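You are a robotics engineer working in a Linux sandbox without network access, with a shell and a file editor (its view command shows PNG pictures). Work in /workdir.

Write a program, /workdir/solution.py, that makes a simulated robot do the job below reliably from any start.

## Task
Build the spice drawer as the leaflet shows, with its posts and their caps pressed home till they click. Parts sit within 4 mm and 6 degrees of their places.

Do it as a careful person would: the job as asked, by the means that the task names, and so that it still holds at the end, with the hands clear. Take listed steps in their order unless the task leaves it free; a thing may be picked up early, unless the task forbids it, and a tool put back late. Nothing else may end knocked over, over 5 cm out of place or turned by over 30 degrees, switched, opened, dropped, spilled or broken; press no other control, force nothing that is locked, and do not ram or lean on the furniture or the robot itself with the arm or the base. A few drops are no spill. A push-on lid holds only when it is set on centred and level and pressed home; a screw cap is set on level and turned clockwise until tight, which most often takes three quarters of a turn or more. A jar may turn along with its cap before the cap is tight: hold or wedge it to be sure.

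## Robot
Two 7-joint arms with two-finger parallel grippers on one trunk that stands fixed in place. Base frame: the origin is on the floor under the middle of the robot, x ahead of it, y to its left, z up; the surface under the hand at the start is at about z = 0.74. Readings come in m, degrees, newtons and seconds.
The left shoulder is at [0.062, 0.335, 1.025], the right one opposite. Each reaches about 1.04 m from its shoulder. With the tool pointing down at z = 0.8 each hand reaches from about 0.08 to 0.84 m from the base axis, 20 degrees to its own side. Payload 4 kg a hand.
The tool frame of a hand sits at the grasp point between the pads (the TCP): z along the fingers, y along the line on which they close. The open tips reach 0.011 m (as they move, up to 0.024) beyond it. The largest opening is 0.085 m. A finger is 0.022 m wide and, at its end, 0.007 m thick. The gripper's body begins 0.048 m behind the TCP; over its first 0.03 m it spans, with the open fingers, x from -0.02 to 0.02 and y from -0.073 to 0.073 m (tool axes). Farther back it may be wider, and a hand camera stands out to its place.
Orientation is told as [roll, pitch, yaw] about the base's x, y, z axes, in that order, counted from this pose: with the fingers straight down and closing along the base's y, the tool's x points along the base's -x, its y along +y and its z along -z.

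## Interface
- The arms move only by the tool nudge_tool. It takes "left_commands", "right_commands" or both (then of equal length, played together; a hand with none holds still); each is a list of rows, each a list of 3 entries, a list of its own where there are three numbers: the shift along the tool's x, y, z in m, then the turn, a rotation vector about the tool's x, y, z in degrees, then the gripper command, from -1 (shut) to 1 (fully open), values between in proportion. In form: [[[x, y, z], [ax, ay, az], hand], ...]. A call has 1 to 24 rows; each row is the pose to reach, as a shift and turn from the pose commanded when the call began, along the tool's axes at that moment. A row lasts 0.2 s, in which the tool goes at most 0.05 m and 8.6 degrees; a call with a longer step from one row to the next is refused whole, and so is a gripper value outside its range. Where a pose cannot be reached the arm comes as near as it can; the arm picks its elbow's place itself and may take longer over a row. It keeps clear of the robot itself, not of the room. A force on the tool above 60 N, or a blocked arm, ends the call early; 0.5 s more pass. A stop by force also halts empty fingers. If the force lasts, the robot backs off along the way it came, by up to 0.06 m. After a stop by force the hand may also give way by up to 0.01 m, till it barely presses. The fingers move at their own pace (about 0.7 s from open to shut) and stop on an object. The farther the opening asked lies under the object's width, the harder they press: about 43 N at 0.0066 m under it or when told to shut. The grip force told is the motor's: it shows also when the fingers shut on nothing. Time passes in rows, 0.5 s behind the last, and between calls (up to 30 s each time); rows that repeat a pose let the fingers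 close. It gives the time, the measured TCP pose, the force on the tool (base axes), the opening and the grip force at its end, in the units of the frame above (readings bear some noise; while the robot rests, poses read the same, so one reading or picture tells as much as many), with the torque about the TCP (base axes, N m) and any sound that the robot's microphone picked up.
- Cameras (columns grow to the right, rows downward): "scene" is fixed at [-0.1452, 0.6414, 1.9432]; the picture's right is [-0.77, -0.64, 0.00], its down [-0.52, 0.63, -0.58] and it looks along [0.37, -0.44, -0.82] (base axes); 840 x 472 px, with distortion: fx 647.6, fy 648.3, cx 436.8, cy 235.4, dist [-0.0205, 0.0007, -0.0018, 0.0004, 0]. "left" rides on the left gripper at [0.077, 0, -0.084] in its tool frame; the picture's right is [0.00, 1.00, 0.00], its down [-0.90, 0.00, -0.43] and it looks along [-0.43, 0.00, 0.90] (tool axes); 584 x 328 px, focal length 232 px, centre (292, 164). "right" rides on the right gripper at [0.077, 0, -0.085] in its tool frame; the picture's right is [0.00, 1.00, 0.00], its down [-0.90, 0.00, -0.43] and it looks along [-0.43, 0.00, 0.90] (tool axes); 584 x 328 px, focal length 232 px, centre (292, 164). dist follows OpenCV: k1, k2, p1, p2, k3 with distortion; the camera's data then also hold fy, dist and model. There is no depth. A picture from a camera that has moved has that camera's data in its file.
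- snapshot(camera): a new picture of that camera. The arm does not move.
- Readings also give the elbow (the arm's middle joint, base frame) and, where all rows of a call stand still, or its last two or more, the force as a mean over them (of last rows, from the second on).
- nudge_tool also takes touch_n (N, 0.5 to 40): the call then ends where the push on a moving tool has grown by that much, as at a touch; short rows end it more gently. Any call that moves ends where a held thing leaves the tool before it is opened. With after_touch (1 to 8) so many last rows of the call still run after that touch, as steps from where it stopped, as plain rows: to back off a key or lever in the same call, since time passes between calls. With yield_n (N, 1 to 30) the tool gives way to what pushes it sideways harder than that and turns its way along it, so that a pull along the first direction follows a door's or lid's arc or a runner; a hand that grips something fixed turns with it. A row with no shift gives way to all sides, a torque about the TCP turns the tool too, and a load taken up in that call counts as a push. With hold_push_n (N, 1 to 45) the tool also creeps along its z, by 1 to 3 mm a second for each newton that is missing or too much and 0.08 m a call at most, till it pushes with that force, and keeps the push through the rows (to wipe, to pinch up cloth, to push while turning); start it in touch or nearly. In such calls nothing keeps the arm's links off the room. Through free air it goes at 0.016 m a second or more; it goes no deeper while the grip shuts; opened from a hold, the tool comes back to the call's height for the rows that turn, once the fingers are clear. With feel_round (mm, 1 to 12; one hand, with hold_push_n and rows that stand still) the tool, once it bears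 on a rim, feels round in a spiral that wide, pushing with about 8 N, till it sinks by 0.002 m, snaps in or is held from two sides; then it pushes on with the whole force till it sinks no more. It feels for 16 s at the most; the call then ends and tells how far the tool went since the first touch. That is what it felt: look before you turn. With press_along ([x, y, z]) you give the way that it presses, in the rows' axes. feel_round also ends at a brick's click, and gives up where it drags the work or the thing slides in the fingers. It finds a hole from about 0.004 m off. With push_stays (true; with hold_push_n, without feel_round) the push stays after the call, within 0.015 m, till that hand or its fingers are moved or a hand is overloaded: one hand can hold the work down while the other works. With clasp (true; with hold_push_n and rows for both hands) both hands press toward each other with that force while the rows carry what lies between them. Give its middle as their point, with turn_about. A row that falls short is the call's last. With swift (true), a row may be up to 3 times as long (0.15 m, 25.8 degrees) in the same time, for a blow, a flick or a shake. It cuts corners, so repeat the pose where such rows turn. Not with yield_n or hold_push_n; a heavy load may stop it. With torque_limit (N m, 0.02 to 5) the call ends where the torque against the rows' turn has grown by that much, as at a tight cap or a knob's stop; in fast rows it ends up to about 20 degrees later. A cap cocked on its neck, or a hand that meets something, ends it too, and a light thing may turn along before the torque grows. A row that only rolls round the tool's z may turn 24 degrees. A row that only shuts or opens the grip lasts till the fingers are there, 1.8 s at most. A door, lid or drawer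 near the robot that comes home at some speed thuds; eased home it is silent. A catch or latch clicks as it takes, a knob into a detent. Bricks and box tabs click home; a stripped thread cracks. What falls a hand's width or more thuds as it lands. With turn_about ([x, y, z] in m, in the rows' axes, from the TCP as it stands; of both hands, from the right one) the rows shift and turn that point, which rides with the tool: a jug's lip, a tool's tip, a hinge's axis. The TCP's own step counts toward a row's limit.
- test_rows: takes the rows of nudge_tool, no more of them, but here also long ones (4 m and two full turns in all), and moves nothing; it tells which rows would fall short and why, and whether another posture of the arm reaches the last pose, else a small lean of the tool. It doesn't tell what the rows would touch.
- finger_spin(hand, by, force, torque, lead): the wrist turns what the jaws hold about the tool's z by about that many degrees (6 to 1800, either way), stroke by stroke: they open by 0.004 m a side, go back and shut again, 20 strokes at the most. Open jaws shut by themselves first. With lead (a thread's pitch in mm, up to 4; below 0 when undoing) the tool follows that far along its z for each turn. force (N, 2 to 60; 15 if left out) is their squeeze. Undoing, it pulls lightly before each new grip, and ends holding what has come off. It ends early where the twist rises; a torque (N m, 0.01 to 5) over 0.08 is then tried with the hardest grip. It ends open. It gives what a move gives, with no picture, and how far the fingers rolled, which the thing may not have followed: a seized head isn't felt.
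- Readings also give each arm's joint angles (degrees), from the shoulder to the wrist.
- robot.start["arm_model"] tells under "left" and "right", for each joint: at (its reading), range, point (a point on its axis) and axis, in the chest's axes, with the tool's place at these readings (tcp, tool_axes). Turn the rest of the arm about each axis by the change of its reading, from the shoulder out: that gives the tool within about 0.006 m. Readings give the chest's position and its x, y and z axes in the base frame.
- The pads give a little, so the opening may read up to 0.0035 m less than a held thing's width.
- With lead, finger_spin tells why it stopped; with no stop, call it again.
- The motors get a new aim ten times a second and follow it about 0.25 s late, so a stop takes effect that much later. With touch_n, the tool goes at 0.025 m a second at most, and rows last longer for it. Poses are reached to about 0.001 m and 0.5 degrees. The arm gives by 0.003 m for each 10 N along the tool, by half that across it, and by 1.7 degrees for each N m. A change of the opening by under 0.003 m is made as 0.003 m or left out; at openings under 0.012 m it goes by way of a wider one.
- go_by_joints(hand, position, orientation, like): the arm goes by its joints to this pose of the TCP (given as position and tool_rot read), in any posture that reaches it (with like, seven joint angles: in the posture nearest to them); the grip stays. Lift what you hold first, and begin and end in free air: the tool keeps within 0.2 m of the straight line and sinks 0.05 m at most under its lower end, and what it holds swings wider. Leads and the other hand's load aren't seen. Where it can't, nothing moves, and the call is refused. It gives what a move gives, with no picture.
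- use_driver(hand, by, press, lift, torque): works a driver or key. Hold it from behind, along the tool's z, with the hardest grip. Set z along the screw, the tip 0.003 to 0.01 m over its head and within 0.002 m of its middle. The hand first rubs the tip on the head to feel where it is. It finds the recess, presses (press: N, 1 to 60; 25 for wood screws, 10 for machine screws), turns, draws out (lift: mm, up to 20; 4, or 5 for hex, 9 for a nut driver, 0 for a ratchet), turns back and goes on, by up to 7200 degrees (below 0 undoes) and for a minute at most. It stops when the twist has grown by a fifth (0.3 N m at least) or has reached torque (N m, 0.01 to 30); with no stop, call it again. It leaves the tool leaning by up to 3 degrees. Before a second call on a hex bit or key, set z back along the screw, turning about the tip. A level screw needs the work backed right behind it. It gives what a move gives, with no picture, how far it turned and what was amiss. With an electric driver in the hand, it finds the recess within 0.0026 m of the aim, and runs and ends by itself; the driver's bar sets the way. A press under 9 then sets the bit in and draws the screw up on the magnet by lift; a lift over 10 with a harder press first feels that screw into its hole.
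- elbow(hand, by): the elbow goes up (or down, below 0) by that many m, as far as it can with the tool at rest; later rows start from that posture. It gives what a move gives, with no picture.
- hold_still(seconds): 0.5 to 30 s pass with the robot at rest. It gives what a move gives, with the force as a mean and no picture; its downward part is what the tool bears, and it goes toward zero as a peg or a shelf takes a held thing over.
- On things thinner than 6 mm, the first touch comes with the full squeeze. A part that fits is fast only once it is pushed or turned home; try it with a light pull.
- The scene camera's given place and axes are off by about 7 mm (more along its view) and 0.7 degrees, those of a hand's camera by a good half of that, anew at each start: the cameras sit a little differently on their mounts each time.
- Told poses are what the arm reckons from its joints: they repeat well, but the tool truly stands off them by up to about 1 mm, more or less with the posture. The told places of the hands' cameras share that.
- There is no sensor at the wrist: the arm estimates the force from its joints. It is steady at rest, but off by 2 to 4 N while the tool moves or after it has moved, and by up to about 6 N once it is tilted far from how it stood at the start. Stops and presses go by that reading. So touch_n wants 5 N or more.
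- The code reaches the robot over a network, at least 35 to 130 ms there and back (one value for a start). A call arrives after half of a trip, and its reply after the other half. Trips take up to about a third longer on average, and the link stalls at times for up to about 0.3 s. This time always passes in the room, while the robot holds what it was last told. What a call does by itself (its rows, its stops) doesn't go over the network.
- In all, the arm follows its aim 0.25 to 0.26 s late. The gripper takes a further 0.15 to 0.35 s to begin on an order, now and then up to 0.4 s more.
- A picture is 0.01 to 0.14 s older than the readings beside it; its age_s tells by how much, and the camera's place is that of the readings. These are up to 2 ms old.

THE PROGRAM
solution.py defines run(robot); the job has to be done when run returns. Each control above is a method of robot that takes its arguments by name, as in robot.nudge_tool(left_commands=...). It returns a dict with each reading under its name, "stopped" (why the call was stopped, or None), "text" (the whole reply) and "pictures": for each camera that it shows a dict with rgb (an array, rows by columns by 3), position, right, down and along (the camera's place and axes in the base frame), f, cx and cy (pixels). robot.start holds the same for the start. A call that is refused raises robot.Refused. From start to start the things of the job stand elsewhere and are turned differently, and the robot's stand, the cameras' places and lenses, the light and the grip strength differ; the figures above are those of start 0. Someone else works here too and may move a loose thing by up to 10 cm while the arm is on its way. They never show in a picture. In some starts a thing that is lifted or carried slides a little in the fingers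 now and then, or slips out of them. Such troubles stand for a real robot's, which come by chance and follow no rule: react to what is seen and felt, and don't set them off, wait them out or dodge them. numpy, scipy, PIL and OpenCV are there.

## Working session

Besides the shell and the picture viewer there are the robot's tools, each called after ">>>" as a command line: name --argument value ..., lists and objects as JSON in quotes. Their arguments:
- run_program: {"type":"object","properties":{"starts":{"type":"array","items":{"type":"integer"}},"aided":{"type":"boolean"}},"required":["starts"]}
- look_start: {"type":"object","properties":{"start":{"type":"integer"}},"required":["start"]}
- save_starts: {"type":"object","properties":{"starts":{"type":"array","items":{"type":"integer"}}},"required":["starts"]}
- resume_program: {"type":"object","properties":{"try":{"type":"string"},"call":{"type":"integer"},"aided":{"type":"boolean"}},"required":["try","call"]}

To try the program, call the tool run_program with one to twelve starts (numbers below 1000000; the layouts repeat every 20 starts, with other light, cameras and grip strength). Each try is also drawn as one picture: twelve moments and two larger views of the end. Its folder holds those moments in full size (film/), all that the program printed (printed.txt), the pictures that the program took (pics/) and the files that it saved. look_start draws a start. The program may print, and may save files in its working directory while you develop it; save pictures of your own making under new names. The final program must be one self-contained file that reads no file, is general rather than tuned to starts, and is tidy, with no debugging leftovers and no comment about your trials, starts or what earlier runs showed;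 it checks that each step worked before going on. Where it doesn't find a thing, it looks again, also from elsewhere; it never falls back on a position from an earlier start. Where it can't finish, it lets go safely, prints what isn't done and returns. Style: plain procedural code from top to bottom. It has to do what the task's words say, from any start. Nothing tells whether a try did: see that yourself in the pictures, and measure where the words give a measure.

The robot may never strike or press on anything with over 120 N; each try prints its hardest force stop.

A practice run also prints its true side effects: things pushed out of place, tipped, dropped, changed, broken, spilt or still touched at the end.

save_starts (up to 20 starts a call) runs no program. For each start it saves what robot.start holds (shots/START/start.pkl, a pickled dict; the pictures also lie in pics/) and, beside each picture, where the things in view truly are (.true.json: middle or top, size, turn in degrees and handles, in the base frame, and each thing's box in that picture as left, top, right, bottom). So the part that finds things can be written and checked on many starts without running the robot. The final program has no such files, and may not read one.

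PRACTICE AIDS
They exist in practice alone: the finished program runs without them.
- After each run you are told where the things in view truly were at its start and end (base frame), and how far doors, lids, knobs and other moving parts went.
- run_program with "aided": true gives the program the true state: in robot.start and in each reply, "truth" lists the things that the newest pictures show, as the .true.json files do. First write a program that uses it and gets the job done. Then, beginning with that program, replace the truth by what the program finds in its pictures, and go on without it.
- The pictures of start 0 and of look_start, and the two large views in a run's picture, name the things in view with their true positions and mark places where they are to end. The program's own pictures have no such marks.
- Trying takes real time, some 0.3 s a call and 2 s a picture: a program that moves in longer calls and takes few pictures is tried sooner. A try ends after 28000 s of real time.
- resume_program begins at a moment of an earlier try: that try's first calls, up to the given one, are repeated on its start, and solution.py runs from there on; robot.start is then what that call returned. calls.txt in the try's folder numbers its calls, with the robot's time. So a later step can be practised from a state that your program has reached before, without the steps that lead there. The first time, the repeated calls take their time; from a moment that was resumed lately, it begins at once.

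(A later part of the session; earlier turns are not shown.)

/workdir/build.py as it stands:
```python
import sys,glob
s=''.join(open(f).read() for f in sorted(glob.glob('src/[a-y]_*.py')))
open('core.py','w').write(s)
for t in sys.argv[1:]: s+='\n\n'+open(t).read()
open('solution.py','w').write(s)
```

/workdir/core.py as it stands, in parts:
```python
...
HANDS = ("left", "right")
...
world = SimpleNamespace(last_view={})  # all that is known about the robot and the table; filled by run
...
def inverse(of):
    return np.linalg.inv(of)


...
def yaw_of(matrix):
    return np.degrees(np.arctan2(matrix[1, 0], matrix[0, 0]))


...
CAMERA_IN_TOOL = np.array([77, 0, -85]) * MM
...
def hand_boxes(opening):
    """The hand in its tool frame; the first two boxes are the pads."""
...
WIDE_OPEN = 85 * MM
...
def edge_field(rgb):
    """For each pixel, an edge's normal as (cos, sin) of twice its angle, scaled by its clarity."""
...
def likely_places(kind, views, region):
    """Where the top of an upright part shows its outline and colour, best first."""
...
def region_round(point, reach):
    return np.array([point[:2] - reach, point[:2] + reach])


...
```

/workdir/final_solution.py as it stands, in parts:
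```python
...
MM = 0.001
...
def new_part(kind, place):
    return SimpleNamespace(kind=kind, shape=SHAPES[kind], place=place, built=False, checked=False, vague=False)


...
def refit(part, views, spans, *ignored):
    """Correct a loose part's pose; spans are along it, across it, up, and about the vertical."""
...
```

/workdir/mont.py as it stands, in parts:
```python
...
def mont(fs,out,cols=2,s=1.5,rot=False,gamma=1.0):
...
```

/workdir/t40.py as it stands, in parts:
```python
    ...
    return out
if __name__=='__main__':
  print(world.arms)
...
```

View /workdir/runs/041_start362/film.png

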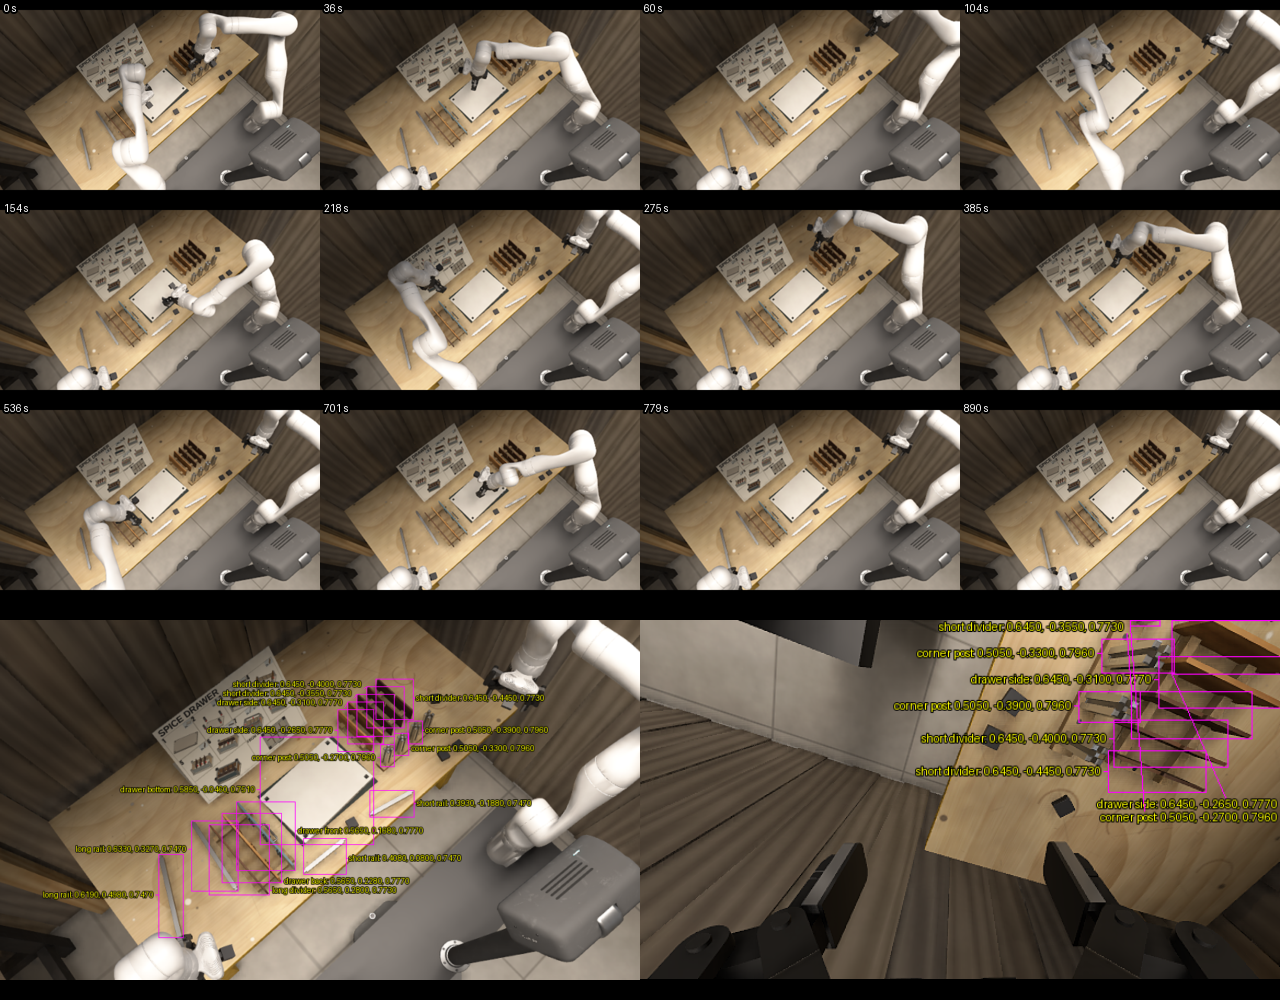

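```bash
cd /workdir && ls runs/041_start362/pics/*.png | xargs -n1 basename | tr '\n' ' '; cat runs/041_start362/pics/009_right.json; cat mont.py
```

```text
000_left.png 000_right.png 000_scene.png 009_right.png 013_right.png 017_right.png 021_right.png 026_right.png 030_right.png 032_right.png 036_right.png 039_right.png 041_right.png 043_right.png 047_right.png 049_right.png 052_right.png 054_right.png 064_left.png 066_left.png 070_left.png 073_left.png 075_left.png 084_right.png 088_right.png 091_right.png 096_right.png 100_right.png 104_right.png 106_right.png 110_right.png 112_right.png 114_right.png 116_right.png 120_right.png 122_right.png 124_right.png 126_right.png 135_left.png 137_left.png 141_left.png 143_left.png 145_left.png 154_right.png 157_right.png 161_right.png 165_right.png 168_right.png 172_right.png 174_right.png 177_right.png 180_right.png 182_right.png 184_right.png 187_right.png 189_right.png 191_right.png 194_right.png 202_left.png 204_left.png 207_left.png 210_left.png 212_left.png 220_right.png 223_right.png 226_right.png 230_right.png 234_right.png 237_right.png 239_right.png 243_right.png 245_right.png 247_right.png 249_right.png 252_right.png 254_right.png 256_right.png 258_right.png 266_left.png 268_left.png 272_left.png 274_left.png 276_left.png 284_right.png 287_right.png 290_right.png 294_right.png 298_right.png 301_right.png 303_right.png 306_right.png 308_right.png 310_right.png 312_right.png 316_right.png 318_right.png 320_right.png 322_right.png 329_left.png 332_left.png 335_left.png 337_left.png 339_left.png 347_right.png 350_right.png 353_right.png 357_right.png 360_right.png 364_right.png 366_right.png 369_right.png 371_right.png 373_right.png 375_right.png 378_right.png 380_right.png 382_right.png 384_right.png 392_left.png 394_left.png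 397_left.png 399_left.png 401_left.png 409_right.png 412_right.png 415_right.png 419_right.png 422_right.png 426_right.png 428_right.png 431_right.png 433_right.png 435_right.png 437_right.png 440_right.png 442_right.png 444_right.png 446_right.png 454_left.png 456_left.png 459_left.png 461_left.png 463_left.png 471_right.png 474_right.png 477_right.png 481_right.png 484_right.png 487_right.png 489_right.png 493_right.png 495_right.png 497_right.png 499_right.png 502_right.png 504_right.png 506_right.png 508_right.png 515_left.png 518_left.png 521_left.png 523_left.png 525_left.png {"position": [0.5798, 0.003, 1.141], "right": [1.0, -0.0012, 0.0039], "down": [-0.0013, -1.0, 0.0081], "along": [0.0039, -0.0082, -1.0], "f": 232.0, "cx": 292.0, "cy": 164.0, "age_s": 0.035}import cv2,glob,numpy as np,sys
def mont(fs,out,cols=2,s=1.5,rot=False,gamma=1.0):
    ims=[]
    for f in fs:
        im=cv2.imread(f)
        if rot: im=im[::-1,::-1]
        im=cv2.resize(im,None,fx=s,fy=s,interpolation=cv2.INTER_CUBIC)
        if gamma!=1: im=(255*(im/255.)**gamma).astype(np.uint8)
        cv2.putText(im,f.split('/')[-1][:-4],(5,18),0,0.6,(0,255,255),1)
        ims.append(im)
    H=max(i.shape[0] for i in ims);W=max(i.shape[1] for i in ims)
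    ims=[np.pad(i,((0,H-i.shape[0]),(0,W-i.shape[1]),(0,0))) for i in ims]
    while len(ims)%cols: ims.append(ims[0]*0)
    cv2.imwrite(out,np.vstack([np.hstack(ims[k:k+cols]) for k in range(0,len(ims),cols)]))
def pics(run,cam=''):
    d=sorted(glob.glob(f'runs/{run}*'))[0]
    return [f for f in sorted(glob.glob(d+f'/pics/*{cam}.png')) if not f.split('/')[-1].startswith('000_')]
```

```bash
cd /workdir && python3 -c "
from mont import mont
d='runs/041_start362/pics/'
mont([d+x+'.png' for x in '009_right 064_left 066_left 070_left 073_left 075_left'.split()],'o.png',2,1.2)"
```

```text
(no output)
```

View /workdir/o.png

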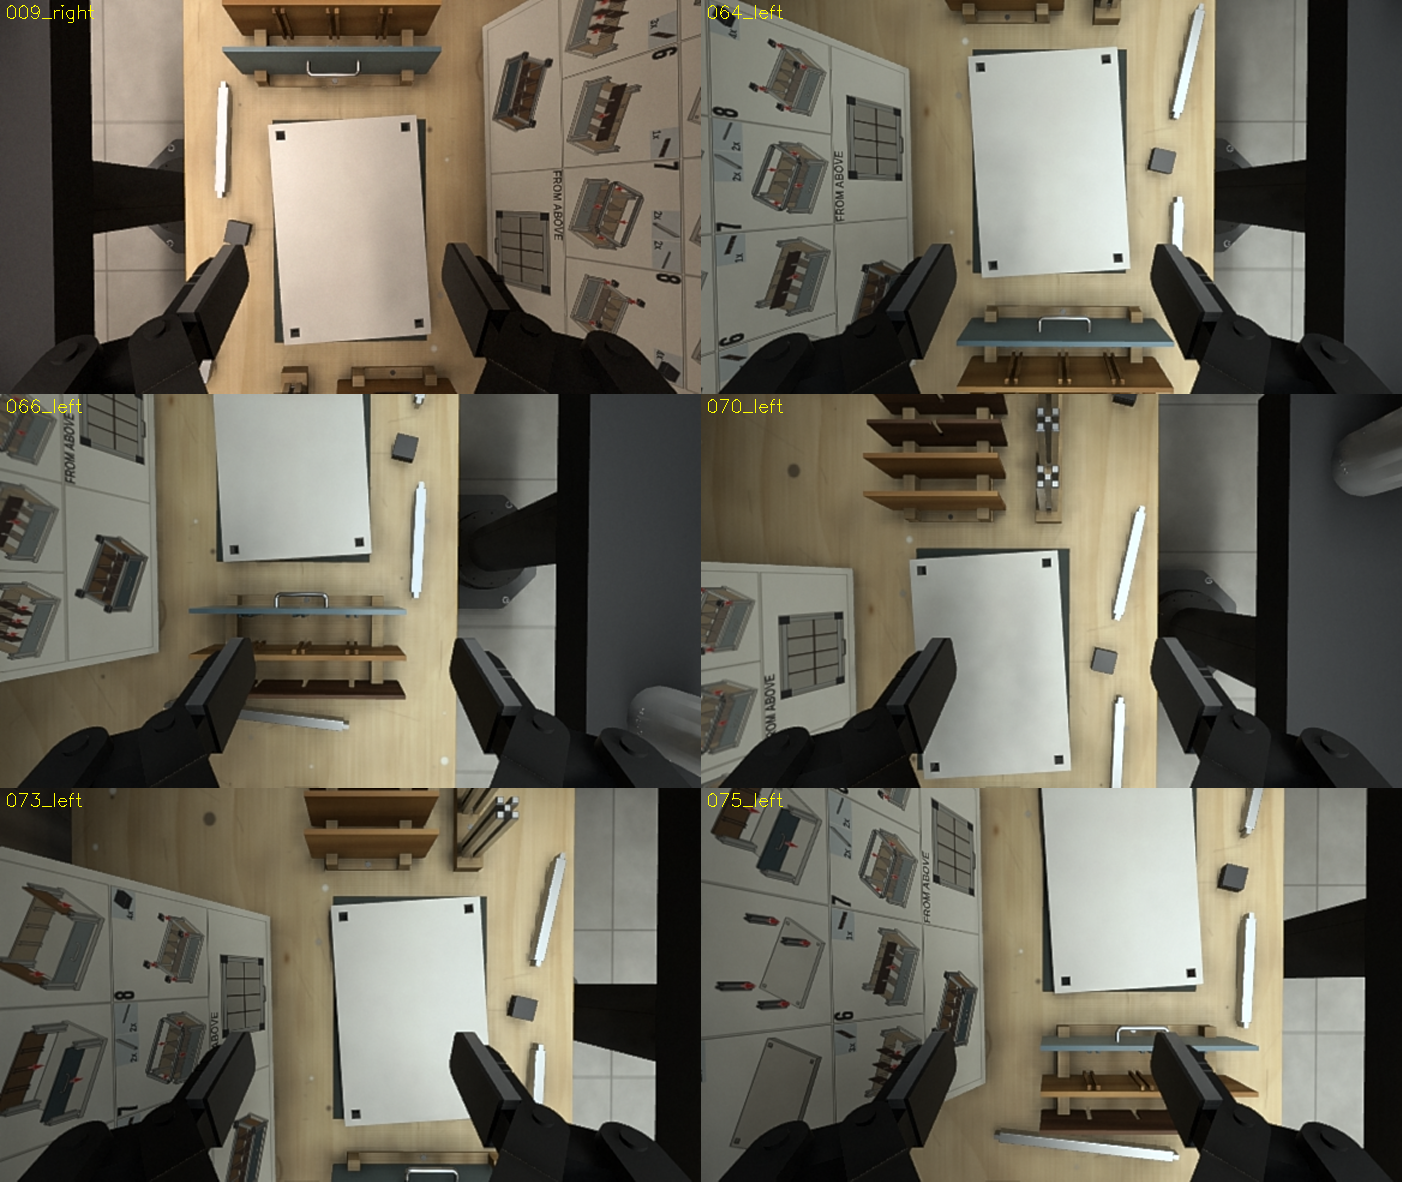

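```bash
cd /workdir && cat > t70.py <<'E'
import glob,json,cv2,numpy as np,sys,pickle
from core import *
import core
def load(f):
    j=json.load(open(f[:-4]+'.json')); j['rgb']=cv2.imread(f)[...,::-1]; hand='left' if 'left' in f.split('/')[-1] else 'right'
    told=np.eye(4); told[:3,:3]=Rotation.from_matrix(np.column_stack([j['right'],j['down'],j['along']])).as_matrix(); told[:3,3]=j['position']
    cam=np.eye(4); cam[:3,:3]=Rotation.from_matrix(np.column_stack([[0,1,0],[-.903,0,-.43],[-.43,0,.903]])).as_matrix(); cam[:3,3]=CAMERA_IN_TOOL
    tool=told@inverse(cam); rgb=np.float32(j['rgb'])
    return SimpleNamespace(hand=hand,told=told,focal=j['f'],centre=np.array([j['cx'],j['cy']])-.5,rgb=rgb,edges=edge_field(rgb),tool=tool,hands=[(tool,hand_boxes(WIDE_OPEN)[:11])])
world.parts=[]; world.camera_fix={h:np.eye(4) for h in HANDS}
def score(v,white,pt):
    world.white={v.hand:np.float32(white)}
    r=likely_places('bottom',[v],region_round(np.array(pt),0.36))
    return (r[0][0],r[0][1][:2,3],yaw_of(r[0][1]),r[1][0] if len(r)>1 else 0) if r else (0,[0,0],0,0)
def bright(v):
    px=cv2.blur(v.rgb,(15,15)).reshape(-1,3); lo=px.min(1)
    return np.median(px[lo>np.quantile(lo,0.94)],axis=0)
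if __name__=='__main__':
  np.set_printoptions(precision=3,suppress=True)
  for d in sorted(glob.glob('runs/0[2-4]*_start*')):
    for h in HANDS:
        fs=[f for f in sorted(glob.glob(d+'/pics/*_%s.png'%h),key=lambda f:int(f.split('/')[-1].split('_')[0])) if '/000_' not in f]
        if not fs: continue
        v=load(fs[0])
        if np.linalg.norm(v.told[:3,3]-[.58,0,1.14])>0.01: continue
        a=score(v,[175,158,140],[.58,0,.74]); w=bright(v); b=score(v,w,[.58,0,.74])
        print(d,h,w.round(),'old %.2f new %.2f second %.2f'%(a[0],b[0],b[3]),'moved %.3f'%np.linalg.norm(np.array(a[1])-b[1]),flush=True)
E
python3 build.py dbg.py; timeout 550 python3 t70.py > a.txt; wc -l a.txt; sort -k8 -n a.txt | awk '{print}' | sed -E 's/\[ +/[/' | sort -k7 -n | head -12; echo; sed -E 's/\[ +/[/' a.txt | sort -k9 -n | head -12; awk '$NF>0.005' a.txt
```

```text
128 a.txt
runs/026_start105 left [179. 175. 168.] old 0.64 new 0.93 second 0.69 moved 0.000
runs/036_start318 right [162. 153. 141.] old 0.66 new 0.78 second 0.62 moved 0.004
runs/022_start205 right [230. 223. 218.] old 0.73 new 1.11 second 0.73 moved 0.000
runs/039_start347 left [216. 216. 205.] old 0.73 new 1.13 second 0.76 moved 0.000
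runs/034_start300 left [196. 169. 149.] old 0.74 new 0.75 second 0.67 moved 0.000
runs/022_start205 left [217. 205. 195.] old 0.75 new 0.95 second 0.69 moved 0.000
runs/036_start314 right [228. 201. 176.] old 0.75 new 0.82 second 0.69 moved 0.000
runs/039_start347 right [230. 220. 204.] old 0.76 new 0.99 second 0.81 moved 0.002
runs/028_start120 right [220. 199. 174.] old 0.77 new 0.78 second 0.65 moved 0.000
runs/036_start313 right [173. 164. 150.] old 0.78 new 0.84 second 0.71 moved 0.000
runs/036_start316 left [171. 168. 161.] old 0.78 new 1.04 second 0.72 moved 0.000
runs/039_start348 right [224. 215. 193.] old 0.78 new 0.96 second 0.76 moved 0.000

runs/034_start300 left [196. 169. 149.] old 0.74 new 0.75 second 0.67 moved 0.000
runs/028_start120 right [220. 199. 174.] old 0.77 new 0.78 second 0.65 moved 0.000
runs/036_start318 right [162. 153. 141.] old 0.66 new 0.78 second 0.62 moved 0.004
runs/036_start314 right [228. 201. 176.] old 0.75 new 0.82 second 0.69 moved 0.000
runs/026_start100 right [164. 148. 128.] old 0.84 new 0.84 second 0.65 moved 0.000
runs/034_start311 right [208. 190. 170.] old 0.80 new 0.84 second 0.63 moved 0.000
runs/036_start313 right [173. 164. 150.] old 0.78 new 0.84 second 0.71 moved 0.000
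runs/034_start306 left [168. 153. 142.] old 0.83 new 0.86 second 0.62 moved 0.000
runs/034_start309 left [200. 180. 160.] old 0.87 new 0.87 second 0.75 moved 0.000
runs/036_start320 left [186. 168. 150.] old 0.88 new 0.89 second 0.64 moved 0.000
runs/039_start346 left [174. 160. 148.] old 0.84 new 0.90 second 0.58 moved 0.000
runs/022_start200 left [213. 191. 167.] old 0.90 new 0.93 second 0.68 moved 0.000
```

View /workdir/runs/041_start365/film.png

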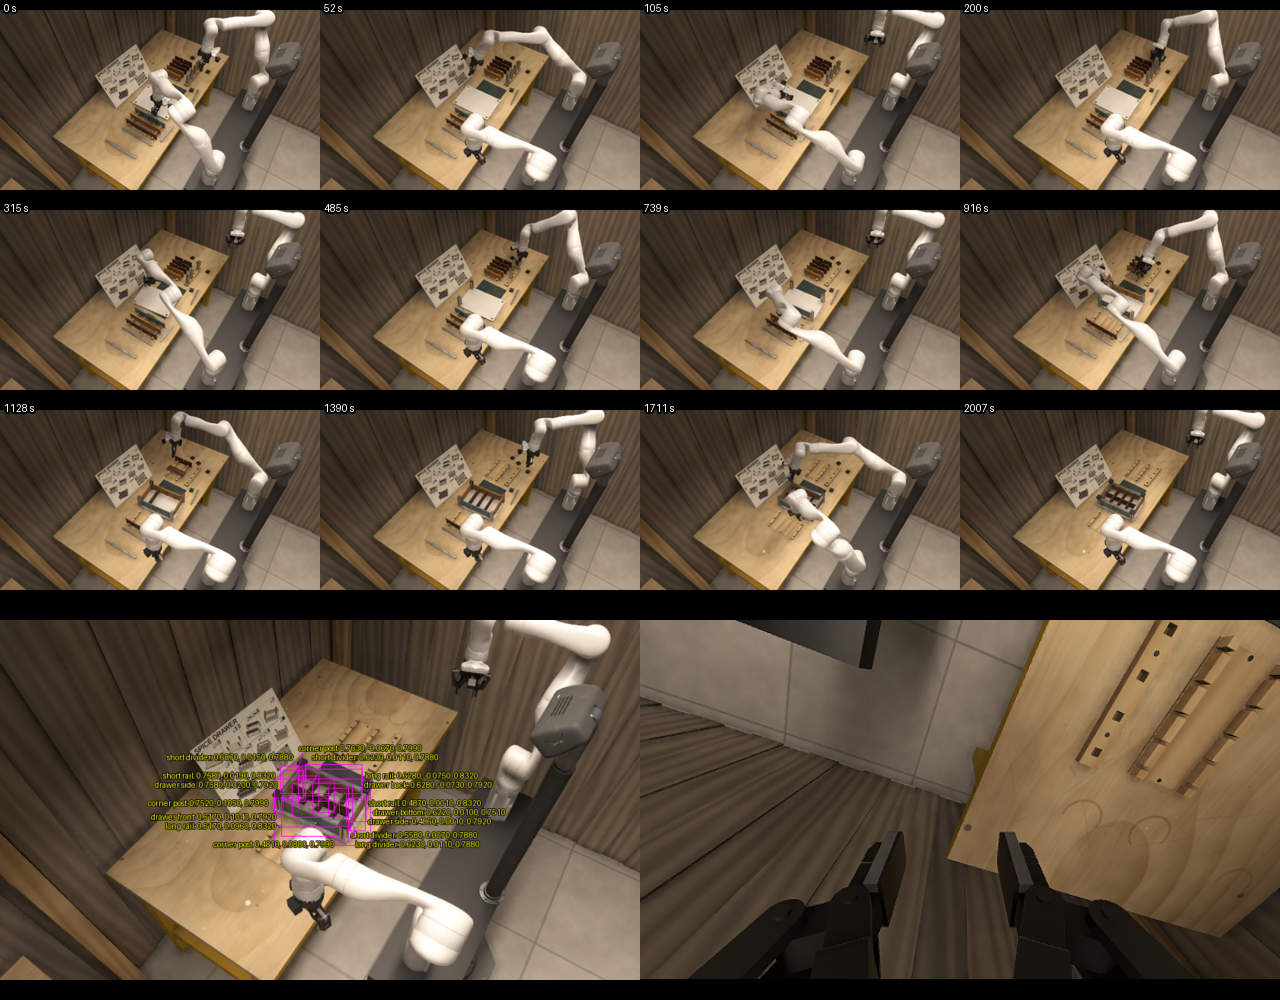

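```bash
cd /workdir && nproc && cat > t71.py <<'E'
from t70 import *
from multiprocessing import Pool
cv2.setNumThreads(1)
def one(f):
    v=load(f)
    if np.linalg.norm(v.told[:3,3]-[.58,0,1.14])>0.01: return
    world.white={v.hand:bright(v)}
    out=[]
    for s,p in likely_places('bottom',[v],region_round(np.array([.58,0,.74]),0.36))[:3]:
        r=refit(new_part('bottom',p),[v],np.array([4,4,8,2])*MM)
        out.append('%.2f/%.2f/%d'%(s,r.share,r.count))
    return f+' '+' '.join(out)
if __name__=='__main__':
    F=[]
    for d in sorted(glob.glob('runs/0[2-4]*_start*')):
        for h in HANDS:
            fs=[f for f in sorted(glob.glob(d+'/pics/*_%s.png'%h),key=lambda f:int(f.split('/')[-1].split('_')[0])) if '/000_' not in f]
            F+=fs[:1]
    with Pool(3) as p:
        for r in p.imap(one,F[::-1]):
            if r: print(r,flush=True)
E
(OMP_NUM_THREADS=1 timeout 1500 python3 t71.py > b.txt 2>&1 &) ; cat > seq.py <<'E'
# condensed call list of a clean run, with camera positions of the snapshots
import sys,json,glob,os
d=sys.argv[1]; t0=float(sys.argv[2]) if len(sys.argv)>2 else 0; t1=float(sys.argv[3]) if len(sys.argv)>3 else 1e9
pics=sorted([f for f in glob.glob(d+'/pics/*.json') if not os.path.basename(f).startswith('000')],key=lambda f:int(os.path.basename(f).split('_')[0]))
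k=0; line=''; last=0
for l in open(d+'/calls.txt'):
    w=l.split(); n,t,name=int(w[0]),float(w[1]),w[3]
    if name=='snapshot':
        f=pics[k]; k+=1; p=json.load(open(f))['position']
        s=' %s(%d,%d,%d)'%(os.path.basename(f)[:-5].replace('_left','L').replace('_right','R'),p[0]*100,p[1]*100,p[2]*100)
    else: s=' '+name[0]+'%.1f'%(t-last)
    last=t
    if t0<=t<=t1:
        if not line: line='%d@%.0f'%(n,t)
        line+=s
        if len(line)>170: print(line); line=''
print(line)
E
python3 seq.py runs/041_start365 150 700; sed -n 1,3p runs/041_start365/printed.txt
```

```text
2
86@152 g4.1 g3.1 g2.7 n31.4 g2.3 g2.2 115R(47,-36,109) g1.6 117R(55,-36,107) n4.2 120R(55,-35,99) n1.1 n2.6 n1.2 n1.5 n2.0 g2.9 g3.5 g3.0 g4.0 g2.7 g2.7 134R(82,-6,107) 135L(79,21,99)
110@232 n5.0 137R(82,-6,97) 138L(79,21,99) n1.0 n1.4 n0.9 n0.8 n0.8 n0.9 n0.8 n0.8 n0.9 n0.8 n0.8 n0.9 n1.2 n2.0 154R(82,-6,107) 155L(79,21,99) g2.9 g2.7 g3.5 n0.9 g0.9 162R(83,-6,107)
135@264 n5.5 n0.8 n1.5 n1.4 n1.5 n1.2 n1.2 n5.4 n5.4 n2.9 n1.4 n0.9 n1.4 n2.0 g2.8 g2.5 g2.7 g2.6 n0.9 g2.8 g2.7 g2.5 188L(61,1,105) g3.2 190L(61,-9,103) g2.0 193L(71,-4,103)
162@318 g2.3 195L(71,6,104) g2.6 197L(61,12,104) g3.0 g2.6 g3.8 201L(52,6,104) g2.5 204L(52,-4,104) n6.1 g3.1 g2.3 208L(47,-30,109) g1.9 210L(55,-30,107) n4.2 213L(55,-30,99)
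180@352 n1.0 n2.6 n1.3 n1.4 n2.1 g2.0 g2.4 g2.1 g4.1 g2.8 g2.7 226L(83,10,107) 227R(80,-17,99) n5.0 229L(83,10,97) 230R(80,-17,99) n1.1 n1.4 n0.9 n0.8 n0.8 n0.9 n0.8 n0.8 n0.9
205@390 n0.8 n1.0 n0.9 n1.2 n2.0 246L(83,10,107) 247R(80,-17,99) g2.9 g2.8 g3.6 n1.0 g0.9 253L(83,10,107) n5.5 n0.9 n1.4 n1.4 n1.5 n1.4 n1.4 n1.5 n1.4 n1.4 n0.9 n1.2 n2.0 n1.5
232@432 g2.1 270L(62,1,106) g2.3 273L(62,-9,104) g2.3 275L(71,-4,103) g2.5 277L(71,6,103) g2.0 g2.0 280L(62,12,104) g3.6 282L(52,6,104) g2.1 284L(52,-4,104) g5.5 g3.0 g3.5
250@466 g3.2 n0.8 g2.8 g3.1 g2.7 294R(62,-37,107) g2.2 296R(62,-45,105) n4.0 298R(62,-45,97) n1.0 n2.6 n1.3 n1.4 n2.8 g2.1 g2.1 g2.4 g2.4 g2.1 310R(56,-8,105) 311L(49,19,98)
272@507 n5.2 313R(56,-8,95) 314L(49,19,98) n1.0 n1.6 n0.9 n0.8 n0.8 n0.9 n0.8 n0.8 n0.9 n0.8 n0.8 n1.3 n2.0 329R(56,-7,105) 330L(49,19,98) g2.3 g2.3 g1.8 n1.1 g2.7 g2.6 g2.9
297@537 338R(47,-26,107) g2.2 341R(55,-26,105) n4.1 343R(55,-26,97) n1.1 n2.6 n1.3 n1.4 n2.0 g1.8 g1.7 g1.8 g2.0 g1.9 g2.6 g2.5 g2.0 358R(47,15,105) 359L(20,8,98) n5.8 361R(47,15,95)
319@575 362L(20,8,98) n1.1 n1.4 n0.9 n0.8 n0.8 n0.9 n0.8 n0.8 n0.9 n0.8 n0.8 n1.3 n2.8 376R(47,15,105) 377L(20,8,98) g2.2 g2.5 g2.6 g1.9 g1.4 g1.9 g2.7 g2.6 g2.4 n1.7 g3.0
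346@617 g2.9 g3.0 392L(71,25,105) g1.3 394L(71,17,103) n4.8 396L(71,17,93) n1.1 n1.8 n1.2 n1.9 n2.0 g2.6 g2.6 g2.6 g2.5 g2.2 g2.1 g2.2 g2.1 411L(51,8,103) 412R(47,-13,106)
368@655 n1.5 414L(51,8,102) 415R(47,-13,106) n1.1 n1.2 418L(51,8,100) 419R(47,-13,106) n5.7 n1.6 423L(51,8,91) 424R(47,-13,106) n1.5 n1.8 427L(51,8,103) 428R(47,-13,106) g2.1
384@674 g2.2 g1.7 n1.6 g1.8 g2.0 435L(62,0,105) g3.2 437L(62,-10,103) g2.0 439L(71,-4,103) g2.4 441L(71,6,104) g2.7 443L(62,11,104) g2.9 g3.0
The spice drawer is built.
```

```bash
cd /workdir && sed -n 130,152p runs/041_start365/calls.txt; cat > solution.py <<'E'
def run(robot):
    print(robot.start.get("text"))
E
```

```text
130 252.7 s go_by_joints
131 256.2 s go_by_joints
132 257.1 s nudge_tool
133 258.0 s go_by_joints
134 258.1 s snapshot
135 263.6 s nudge_tool
136 264.4 s nudge_tool
137 265.9 s nudge_tool
138 267.3 s nudge_tool
139 268.8 s nudge_tool
140 270.0 s nudge_tool
141 271.2 s nudge_tool
142 276.6 s nudge_tool
143 282.0 s nudge_tool
144 284.9 s nudge_tool
145 286.3 s nudge_tool
146 287.2 s nudge_tool
147 288.6 s nudge_tool
148 290.6 s nudge_tool
149 293.4 s go_by_joints
150 295.9 s go_by_joints
151 298.6 s go_by_joints
152 301.2 s go_by_joints
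```

>>> resume_program --try "041_start365" --call 144

```text
start 365: the program ran to its end; ended at 285 s after 0 calls; force stops 1, the hardest at 126 N; side effects: none; picture: runs/042_start365/film.png
truly, at the start (base frame, m): drawer bottom middle [0.659, 0.016, 0.751], turned 2.0 degrees; drawer front middle [0.615, 0.168, 0.777], turned 0.0 degrees; drawer back middle [0.615, 0.228, 0.777], turned -180.0 degrees; drawer side middle [0.695, -0.265, 0.777], turned 0.0 degrees; long rail middle [0.615, 0.335, 0.747], turned 0.0 degrees; short rail middle [0.451, 0.202, 0.747], turned -94.0 degrees; drawer side middle [0.695, -0.31, 0.777], turned 0.0 degrees; long rail middle [0.655, 0.472, 0.747], turned 1.0 degrees; short rail middle [0.439, -0.182, 0.747], turned -83.0 degrees; short divider middle [0.695, -0.355, 0.773], turned 0.0 degrees; short divider middle [0.695, -0.4, 0.773], turned 0.0 degrees; short divider middle [0.695, -0.445, 0.773], turned 0.0 degrees; long divider middle [0.615, 0.28, 0.773], turned 0.0 degrees; corner post middle [0.555, -0.27, 0.796], turned -90.0 degrees; corner post middle [0.555, -0.33, 0.796], turned -90.0 degrees; corner post middle [0.555, -0.39, 0.796], turned -90.0 degrees
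truly, at the end (base frame, m): drawer bottom middle [0.675, 0.007, 0.751], turned 5.0 degrees; drawer front middle [0.615, 0.168, 0.777], turned 0.0 degrees; drawer back middle [0.615, 0.228, 0.777], turned -180.0 degrees; drawer side middle [0.695, -0.265, 0.777], turned 0.0 degrees; long rail middle [0.615, 0.335, 0.747], turned 0.0 degrees; short rail middle [0.451, 0.202, 0.747], turned -94.0 degrees; drawer side middle [0.695, -0.31, 0.777], turned 0.0 degrees; long rail middle [0.655, 0.472, 0.747], turned 1.0 degrees; short rail middle [0.439, -0.182, 0.747], turned -83.0 degrees; short divider middle [0.695, -0.355, 0.773], turned 0.0 degrees; short divider middle [0.695, -0.4, 0.773], turned 0.0 degrees; short divider middle [0.695, -0.445, 0.773], turned 0.0 degrees; long divider middle [0.615, 0.28, 0.773], turned 0.0 degrees; corner post middle [0.555, -0.27, 0.796], turned -90.0 degrees; corner post middle [0.555, -0.33, 0.796], turned -90.0 degrees; corner post middle [0.819, -0.065, 0.799], turned -175.0 degrees
time: 284.9
left_position: [0.3303, 0.4998, 1.0796]
left_tool_rot: [0.0, 0.2, 70.1]
left_force: [1.2, 0.5, 1.1]
left_moment: [-0.1, 0.32, 0.16]
left_gripper_width: 0.0853
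left_finger_force: 0.0
left_joint angles: [-99.5, 27.4, -98.3, 97.3, 27.0, 87.4, 108.7]
left_elbow: [0.016, 0.514, 1.4008]
right_position: [0.7588, -0.0658, 0.841]
right_tool_rot: [0.2, 25.0, -178.1]
right_force: [0.4, -2.0, 0.6]
right_moment: [0.43, 0.31, 0.25]
right_gripper_width: 0.0
right_finger_force: 35.5
right_joint angles: [18.3, 56.3, -14.3, 61.5, 31.7, 43.4, -41.7]
right_elbow: [0.3929, -0.2261, 1.26]
right joints allow a turn about the tool's z of: [180.0, -230.0]
chest position: [-0.0001, 0.0001, 1.0248]
chest axes: [[1.0, 0.0, 0.0], [0.0, 1.0, 0.0], [0.0, 0.0, 1.0]]
stops so far: 1, the hardest at 126 N
```

```bash
cd /workdir && cat > solution.py <<'E'
def run(robot):
    print("\n".join(l for l in robot.start.get("text").split("\n") if not l.startswith(("left", "chest"))))
E
```

```text
(no output)
```

>>> resume_program --try "041_start365" --call 140

```text
start 365: the program ran to its end; ended at 270 s after 0 calls; force stops 1, the hardest at 126 N; side effects: sd post2 is still touched; picture: runs/043_start365/film.png
truly, at the start (base frame, m): drawer bottom middle [0.659, 0.016, 0.751], turned 2.0 degrees; drawer front middle [0.615, 0.168, 0.777], turned 0.0 degrees; drawer back middle [0.615, 0.228, 0.777], turned -180.0 degrees; drawer side middle [0.695, -0.265, 0.777], turned 0.0 degrees; long rail middle [0.615, 0.335, 0.747], turned 0.0 degrees; short rail middle [0.451, 0.202, 0.747], turned -94.0 degrees; drawer side middle [0.695, -0.31, 0.777], turned 0.0 degrees; long rail middle [0.655, 0.472, 0.747], turned 1.0 degrees; short rail middle [0.439, -0.182, 0.747], turned -83.0 degrees; short divider middle [0.695, -0.355, 0.773], turned 0.0 degrees; short divider middle [0.695, -0.4, 0.773], turned 0.0 degrees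; short divider middle [0.695, -0.445, 0.773], turned 0.0 degrees; long divider middle [0.615, 0.28, 0.773], turned 0.0 degrees; corner post middle [0.555, -0.27, 0.796], turned -90.0 degrees; corner post middle [0.555, -0.33, 0.796], turned -90.0 degrees; corner post middle [0.555, -0.39, 0.796], turned -90.0 degrees
truly, at the end (base frame, m): drawer bottom middle [0.596, 0.034, 0.847], turned -2.0 degrees; drawer front middle [0.615, 0.168, 0.777], turned 0.0 degrees; drawer back middle [0.615, 0.228, 0.777], turned -180.0 degrees; drawer side middle [0.695, -0.265, 0.777], turned 0.0 degrees; long rail middle [0.615, 0.335, 0.747], turned 0.0 degrees; short rail middle [0.451, 0.202, 0.747], turned -94.0 degrees; drawer side middle [0.695, -0.31, 0.777], turned 0.0 degrees; long rail middle [0.655, 0.472, 0.747], turned 1.0 degrees; short rail middle [0.439, -0.182, 0.747], turned -83.0 degrees; short divider middle [0.695, -0.355, 0.773], turned 0.0 degrees; short divider middle [0.695, -0.4, 0.773], turned 0.0 degrees; short divider middle [0.695, -0.445, 0.773], turned 0.0 degrees; long divider middle [0.615, 0.28, 0.773], turned 0.0 degrees; corner post middle [0.555, -0.27, 0.796], turned -90.0 degrees; corner post middle [0.555, -0.33, 0.796], turned -90.0 degrees; corner post middle [0.735, -0.054, 0.813], turned 177.0 degrees
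time: 270.0
right_position: [0.7706, -0.0532, 0.7973]
right_tool_rot: [-4.4, 21.5, -179.2]
right_force: [-3.2, -0.8, -8.1]
right_moment: [-0.01, -1.1, 0.73]
right_gripper_width: 0.0284
right_finger_force: 36.6
right_joint angles: [15.0, 63.0, -19.8, 55.2, 30.1, 44.4, -37.6]
right_elbow: [0.4229, -0.2391, 1.218]
right joints allow a turn about the tool's z of: [180.0, -230.0]
stops so far: 1, the hardest at 126 N
stopped in row 4 (right hand): the force on the tool passed its limit at 126 N (the readings are from after the stop); the commanded pose is now the measured one
```

>>> resume_program --try "041_start365" --call 139

```text
start 365: the program ran to its end; ended at 269 s after 0 calls; force stops 0; side effects: sd post2 is still touched; picture: runs/044_start365/film.png
truly, at the start (base frame, m): drawer bottom middle [0.659, 0.016, 0.751], turned 2.0 degrees; drawer front middle [0.615, 0.168, 0.777], turned 0.0 degrees; drawer back middle [0.615, 0.228, 0.777], turned -180.0 degrees; drawer side middle [0.695, -0.265, 0.777], turned 0.0 degrees; long rail middle [0.615, 0.335, 0.747], turned 0.0 degrees; short rail middle [0.451, 0.202, 0.747], turned -94.0 degrees; drawer side middle [0.695, -0.31, 0.777], turned 0.0 degrees; long rail middle [0.655, 0.472, 0.747], turned 1.0 degrees; short rail middle [0.439, -0.182, 0.747], turned -83.0 degrees; short divider middle [0.695, -0.355, 0.773], turned 0.0 degrees; short divider middle [0.695, -0.4, 0.773], turned 0.0 degrees; short divider middle [0.695, -0.445, 0.773], turned 0.0 degrees; long divider middle [0.615, 0.28, 0.773], turned 0.0 degrees; corner post middle [0.555, -0.27, 0.796], turned -90.0 degrees; corner post middle [0.555, -0.33, 0.796], turned -90.0 degrees; corner post middle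 [0.555, -0.39, 0.796], turned -90.0 degrees
truly, at the end (base frame, m): drawer bottom middle [0.65, 0.014, 0.751], turned 1.0 degrees; drawer front middle [0.615, 0.168, 0.777], turned 0.0 degrees; drawer back middle [0.615, 0.228, 0.777], turned -180.0 degrees; drawer side middle [0.695, -0.265, 0.777], turned 0.0 degrees; long rail middle [0.615, 0.335, 0.747], turned 0.0 degrees; short rail middle [0.451, 0.202, 0.747], turned -94.0 degrees; drawer side middle [0.695, -0.31, 0.777], turned 0.0 degrees; long rail middle [0.655, 0.472, 0.747], turned 1.0 degrees; short rail middle [0.439, -0.182, 0.747], turned -83.0 degrees; short divider middle [0.695, -0.355, 0.773], turned 0.0 degrees; short divider middle [0.695, -0.4, 0.773], turned 0.0 degrees; short divider middle [0.695, -0.445, 0.773], turned 0.0 degrees; long divider middle [0.615, 0.28, 0.773], turned 0.0 degrees; corner post middle [0.555, -0.27, 0.796], turned -90.0 degrees; corner post middle [0.555, -0.33, 0.796], turned -90.0 degrees; corner post middle [0.787, -0.07, 0.799], turned -180.0 degrees
time: 268.8
right_position: [0.7849, -0.0697, 0.8413]
right_tool_rot: [0.0, 25.2, -179.0]
right_force: [4.6, -0.9, 0.6]
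right_moment: [0.43, 0.17, -0.13]
right_gripper_width: 0.0241
right_finger_force: 47.6
right_joint angles: [16.9, 59.7, -16.8, 54.4, 32.9, 47.1, -40.0]
right_elbow: [0.4079, -0.2301, 1.239]
right joints allow a turn about the tool's z of: [170.0, -230.0]
```

```bash
cd /workdir && ls runs/043_start365/film runs/044_start365/film; python3 -c "
from mont import mont
import glob
a=sorted(glob.glob('runs/044_start365/film/*'));b=sorted(glob.glob('runs/043_start365/film/*'))
mont(a[-2:]+b[-2:]+['runs/041_start365/pics/162_right.png','runs/041_start365/pics/188_left.png'],'o.png',2,1.0)"; sort -t/ -k5 b.txt | head -0; wc -l b.txt
```

```text
runs/043_start365/film:
00_0s.png
01_18s.png
02_32s.png
03_52s.png
04_71s.png
05_93s.png
06_105s.png
07_128s.png
08_155s.png
09_211s.png
10_237s.png
11_270s.png

runs/044_start365/film:
00_0s.png
01_18s.png
02_32s.png
03_52s.png
04_71s.png
05_93s.png
06_105s.png
07_128s.png
08_155s.png
09_211s.png
10_237s.png
11_269s.png
164 b.txt
```

View /workdir/o.png

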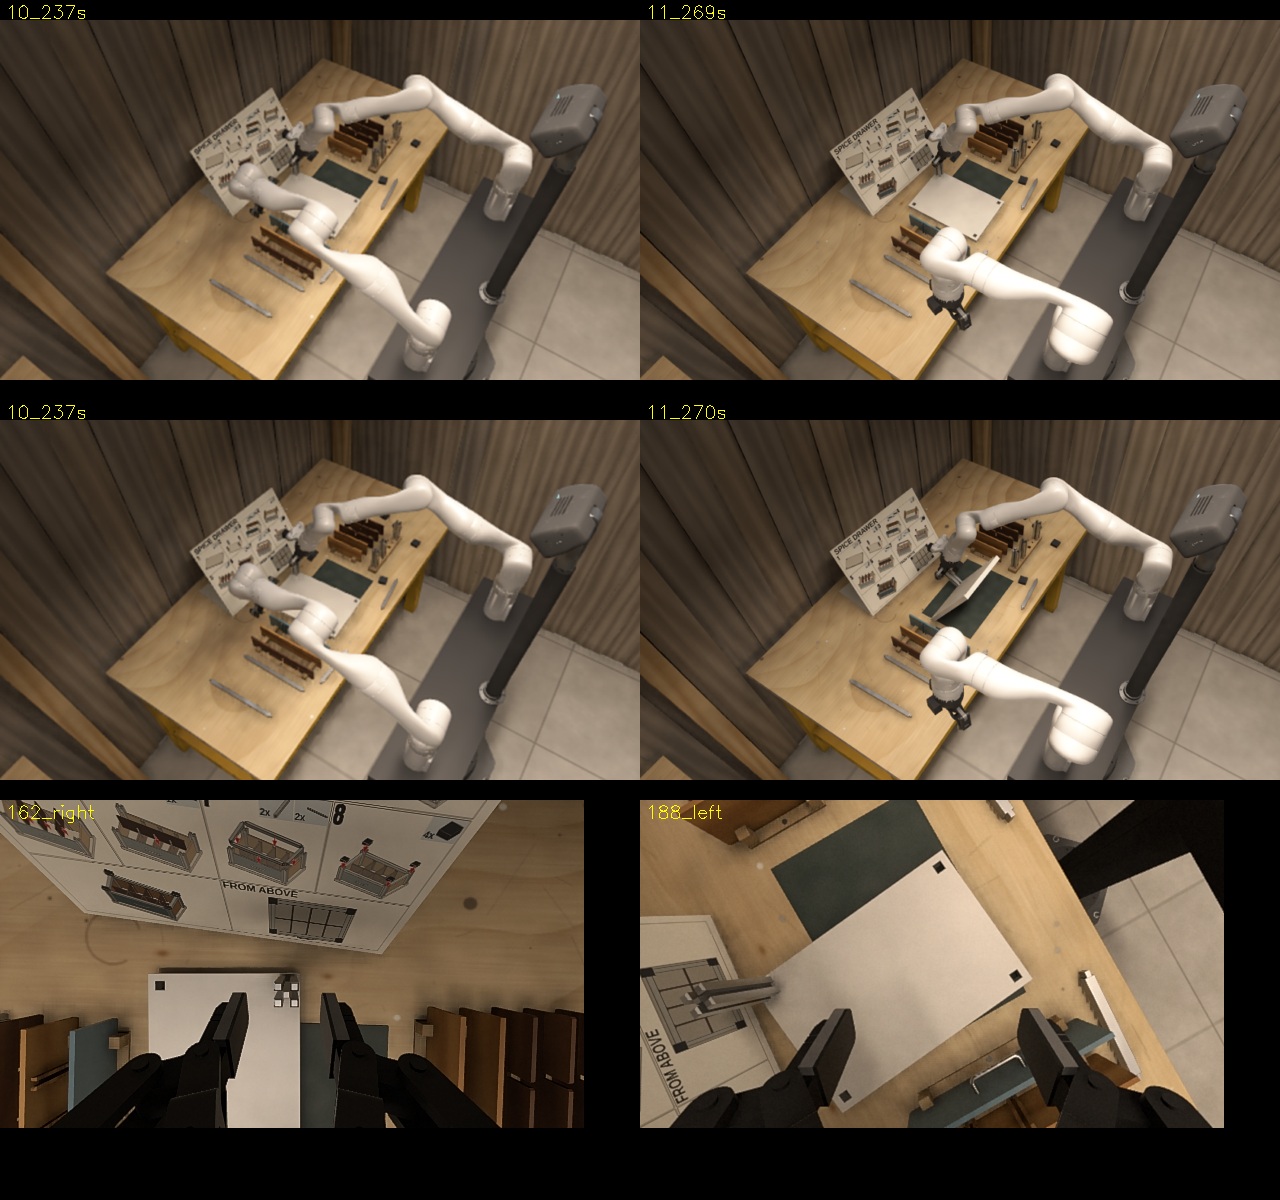

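```bash
cd /workdir && cat > ex7_t.py <<'E'
import numpy as np
from scipy.spatial.transform import Rotation as R
def pose(p=(0,0,0),t=(0,0,0)):
    m=np.eye(4); m[:3,:3]=R.from_rotvec(np.array(t,float),degrees=True).as_matrix(); m[:3,3]=p; return m
def meas(r):
    m=np.eye(4); m[:3,:3]=R.from_euler('xyz',r['right_tool_rot'],degrees=True).as_matrix()@np.diag([-1.,1,-1]); m[:3,3]=r['right_position']; return m
def run(robot):
    t0=meas(robot.start); aim=t0.copy(); c=pose((0.659,0.016,0.75)); now=np.zeros(3); log=[]
    def go(x,y,yaw):
        nonlocal aim,now
        goal=np.array([x,y,yaw]); n=int(min(24,max(np.linalg.norm(goal[:2]-now[:2])/0.002,abs(yaw-now[2])/0.6)+1)); rows=[]
        for s in np.arange(1,n+1)/n:
            q=now+(goal-now)*s; T=c@pose((q[0],q[1],0),(0,0,q[2]))@np.linalg.inv(c)@t0; d=np.linalg.inv(aim)@T
            rows.append([d[:3,3].tolist(),R.from_matrix(d[:3,:3]).as_rotvec(degrees=True).tolist(),-1])
        aim=T; now=goal
        r=robot.nudge_tool(right_commands=rows)
        bad=r['stopped'] or np.linalg.norm(r['right_force'])>15 or np.linalg.norm(meas(r)[:3,3]-T[:3,3])>0.004 or 'heard' in r['text']
        if bad: print('EVENT',np.round(goal,3),r['stopped'],r['right_force'],r['right_position'])
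        return bad
    def truth():
        r=robot.snapshot(camera='scene')
        b=[t for t in r['truth'] if 'bottom' in str(t.get('name',t))][0]
        return b
    for i,(x,y,yaw) in enumerate(PLAN):
        if go(x,y,yaw): break
        if i%SHOW==0:
            b=truth(); log.append((i,round(b['turn'],1)) if 'turn' in b else b)
    print('strokes',i+1,'of',len(PLAN),log)
E
cat > mk7.py <<'E'
import sys
open('solution.py','w').write('import numpy as np\nrng=np.random.default_rng(%s)\nPLAN=%s\nSHOW=%s\n'%tuple(sys.argv[1:4])+open('ex7_t.py').read())
E
python3 -c "
import json,glob
print(json.load(open(glob.glob('shots/*/pics/000_scene.true.json')[0]))[0] if glob.glob('shots/*/pics/000_scene.true.json') else glob.glob('shots/*/*')[:10])"
python3 mk7.py 1 "[(-0.010-0.03*(i%2),-0.012+rng.uniform(-.002,.002),6-0.1*i) for i in range(130)]" 10
awk '{split($2,a,"/"); print a[2], $0}' b.txt | sort -n | head -8;  awk '{split($3,a,"/"); print a[2], $0}' b.txt | sort -nr | head -8; grep 362 b.txt
```

```text
0.43 runs/034_start300/pics/064_left.png 0.75/0.43/162 0.67/0.28/133 0.65/0.20/181
0.72 runs/036_start314/pics/008_right.png 0.82/0.72/129 0.69/0.24/151 0.67/0.26/133
0.75 runs/034_start306/pics/007_right.png 0.95/0.75/134 0.78/0.36/133 0.76/0.30/155
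0.84 runs/022_start207/pics/009_right.png 0.99/0.84/104 0.75/0.38/117 0.70/0.23/124
0.86 runs/023_start207/pics/009_right.png 0.99/0.86/104 0.76/0.34/124 0.71/0.21/124
0.89 runs/026_start103/pics/062_left.png 0.97/0.89/96 0.81/0.42/102 0.72/0.34/112
0.89 runs/039_start350/pics/008_right.png 0.99/0.89/151 0.74/0.27/158 0.72/0.21/150
0.91 runs/026_start105/pics/061_left.png 0.93/0.91/141 0.69/0.34/152 0.69/0.20/153
0.53 runs/041_start370/pics/063_left.png 1.15/0.99/152 0.75/0.53/156 0.71/0.43/139
0.52 runs/026_start103/pics/007_right.png 1.18/1.00/158 0.82/0.52/158 0.72/0.35/158
0.51 runs/039_start348/pics/062_left.png 1.10/0.99/152 0.77/0.51/158 0.73/0.37/131
0.50 runs/041_start363/pics/063_left.png 1.05/1.00/99 0.82/0.50/101 0.73/0.27/117
0.50 runs/041_start363/pics/008_right.png 1.18/1.00/158 0.82/0.50/158 0.73/0.34/158
0.50 runs/039_start343/pics/062_left.png 1.04/0.99/100 0.82/0.50/113 0.73/0.35/119
0.48 runs/041_start367/pics/009_right.png 1.01/1.00/98 0.80/0.48/115 0.73/0.26/119
0.48 runs/039_start343/pics/007_right.png 1.16/1.00/158 0.81/0.48/158 0.69/0.28/158
runs/041_start362/pics/009_right.png 1.15/1.00/158 0.74/0.32/158 0.70/0.32/158
runs/041_start362/pics/064_left.png 1.18/1.00/158 0.74/0.28/158 0.73/0.39/158Traceback (most recent call last):
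  File "<string>", line 3, in <module>
    print(json.load(open(glob.glob('shots/*/pics/000_scene.true.json')[0]))[0] if glob.glob('shots/*/pics/000_scene.true.json') else glob.glob('shots/*/*')[:10])
          ~~~~~~~~~~~~~~~~~~~~~~~~~~~~~~~~~~~~~~~~~~~~~~~~~~~~~~~~~~~~~~~~~^^^
KeyError: 0
```

```bash
cd /workdir && python3 -c "
import json,glob
j=json.load(open(glob.glob('shots/*/pics/000_scene.true.json')[0])); print(str(j)[:600])"; cat t64.py
```

```text
{'time_s': 0.0, 'things': [{'name': 'drawer bottom', 'centre': [0.527, 0.099, 0.751], 'size': [0.304, 0.204, 0.016], 'yaw': -90.0, 'tilt': 0, 'foot_top_z': [0.743, 0.759], 'box': [366, 152, 479, 241]}, {'name': 'drawer front', 'centre': [0.515, 0.318, 0.777], 'size': [0.26, 0.031, 0.066], 'yaw': 0.0, 'tilt': 0, 'foot_top_z': [0.744, 0.81], 'box': [340, 208, 424, 266]}, {'name': 'drawer back', 'centre': [0.515, 0.378, 0.777], 'size': [0.26, 0.011, 0.066], 'yaw': -180.0, 'tilt': 0, 'foot_top_z': [0.744, 0.81], 'box': [326, 221, 412, 281]}, {'name': 'drawer side', 'centre': [0.595, -0.115, 0.777]
from lg import *
import sys
D=load(sys.argv[1]); last={}
for e in D['log']:
    t=e['read']['time']
    if not float(sys.argv[2])<t<float(sys.argv[3]) or not e['truth']: continue
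    for o in e['truth']:
        k=(o['name'],o.get('id'))
        if 'bottom' in o['name'] or 'mat' in o['name']:
            s=str({a:b for a,b in o.items() if a not in('box','name','size','handles')})
            if last.get(o['name'])!=s: print(t,o['name'],s); last[o['name']]=s
print({o['name'] for e in D['log'] for o in e['truth'] or []})
```

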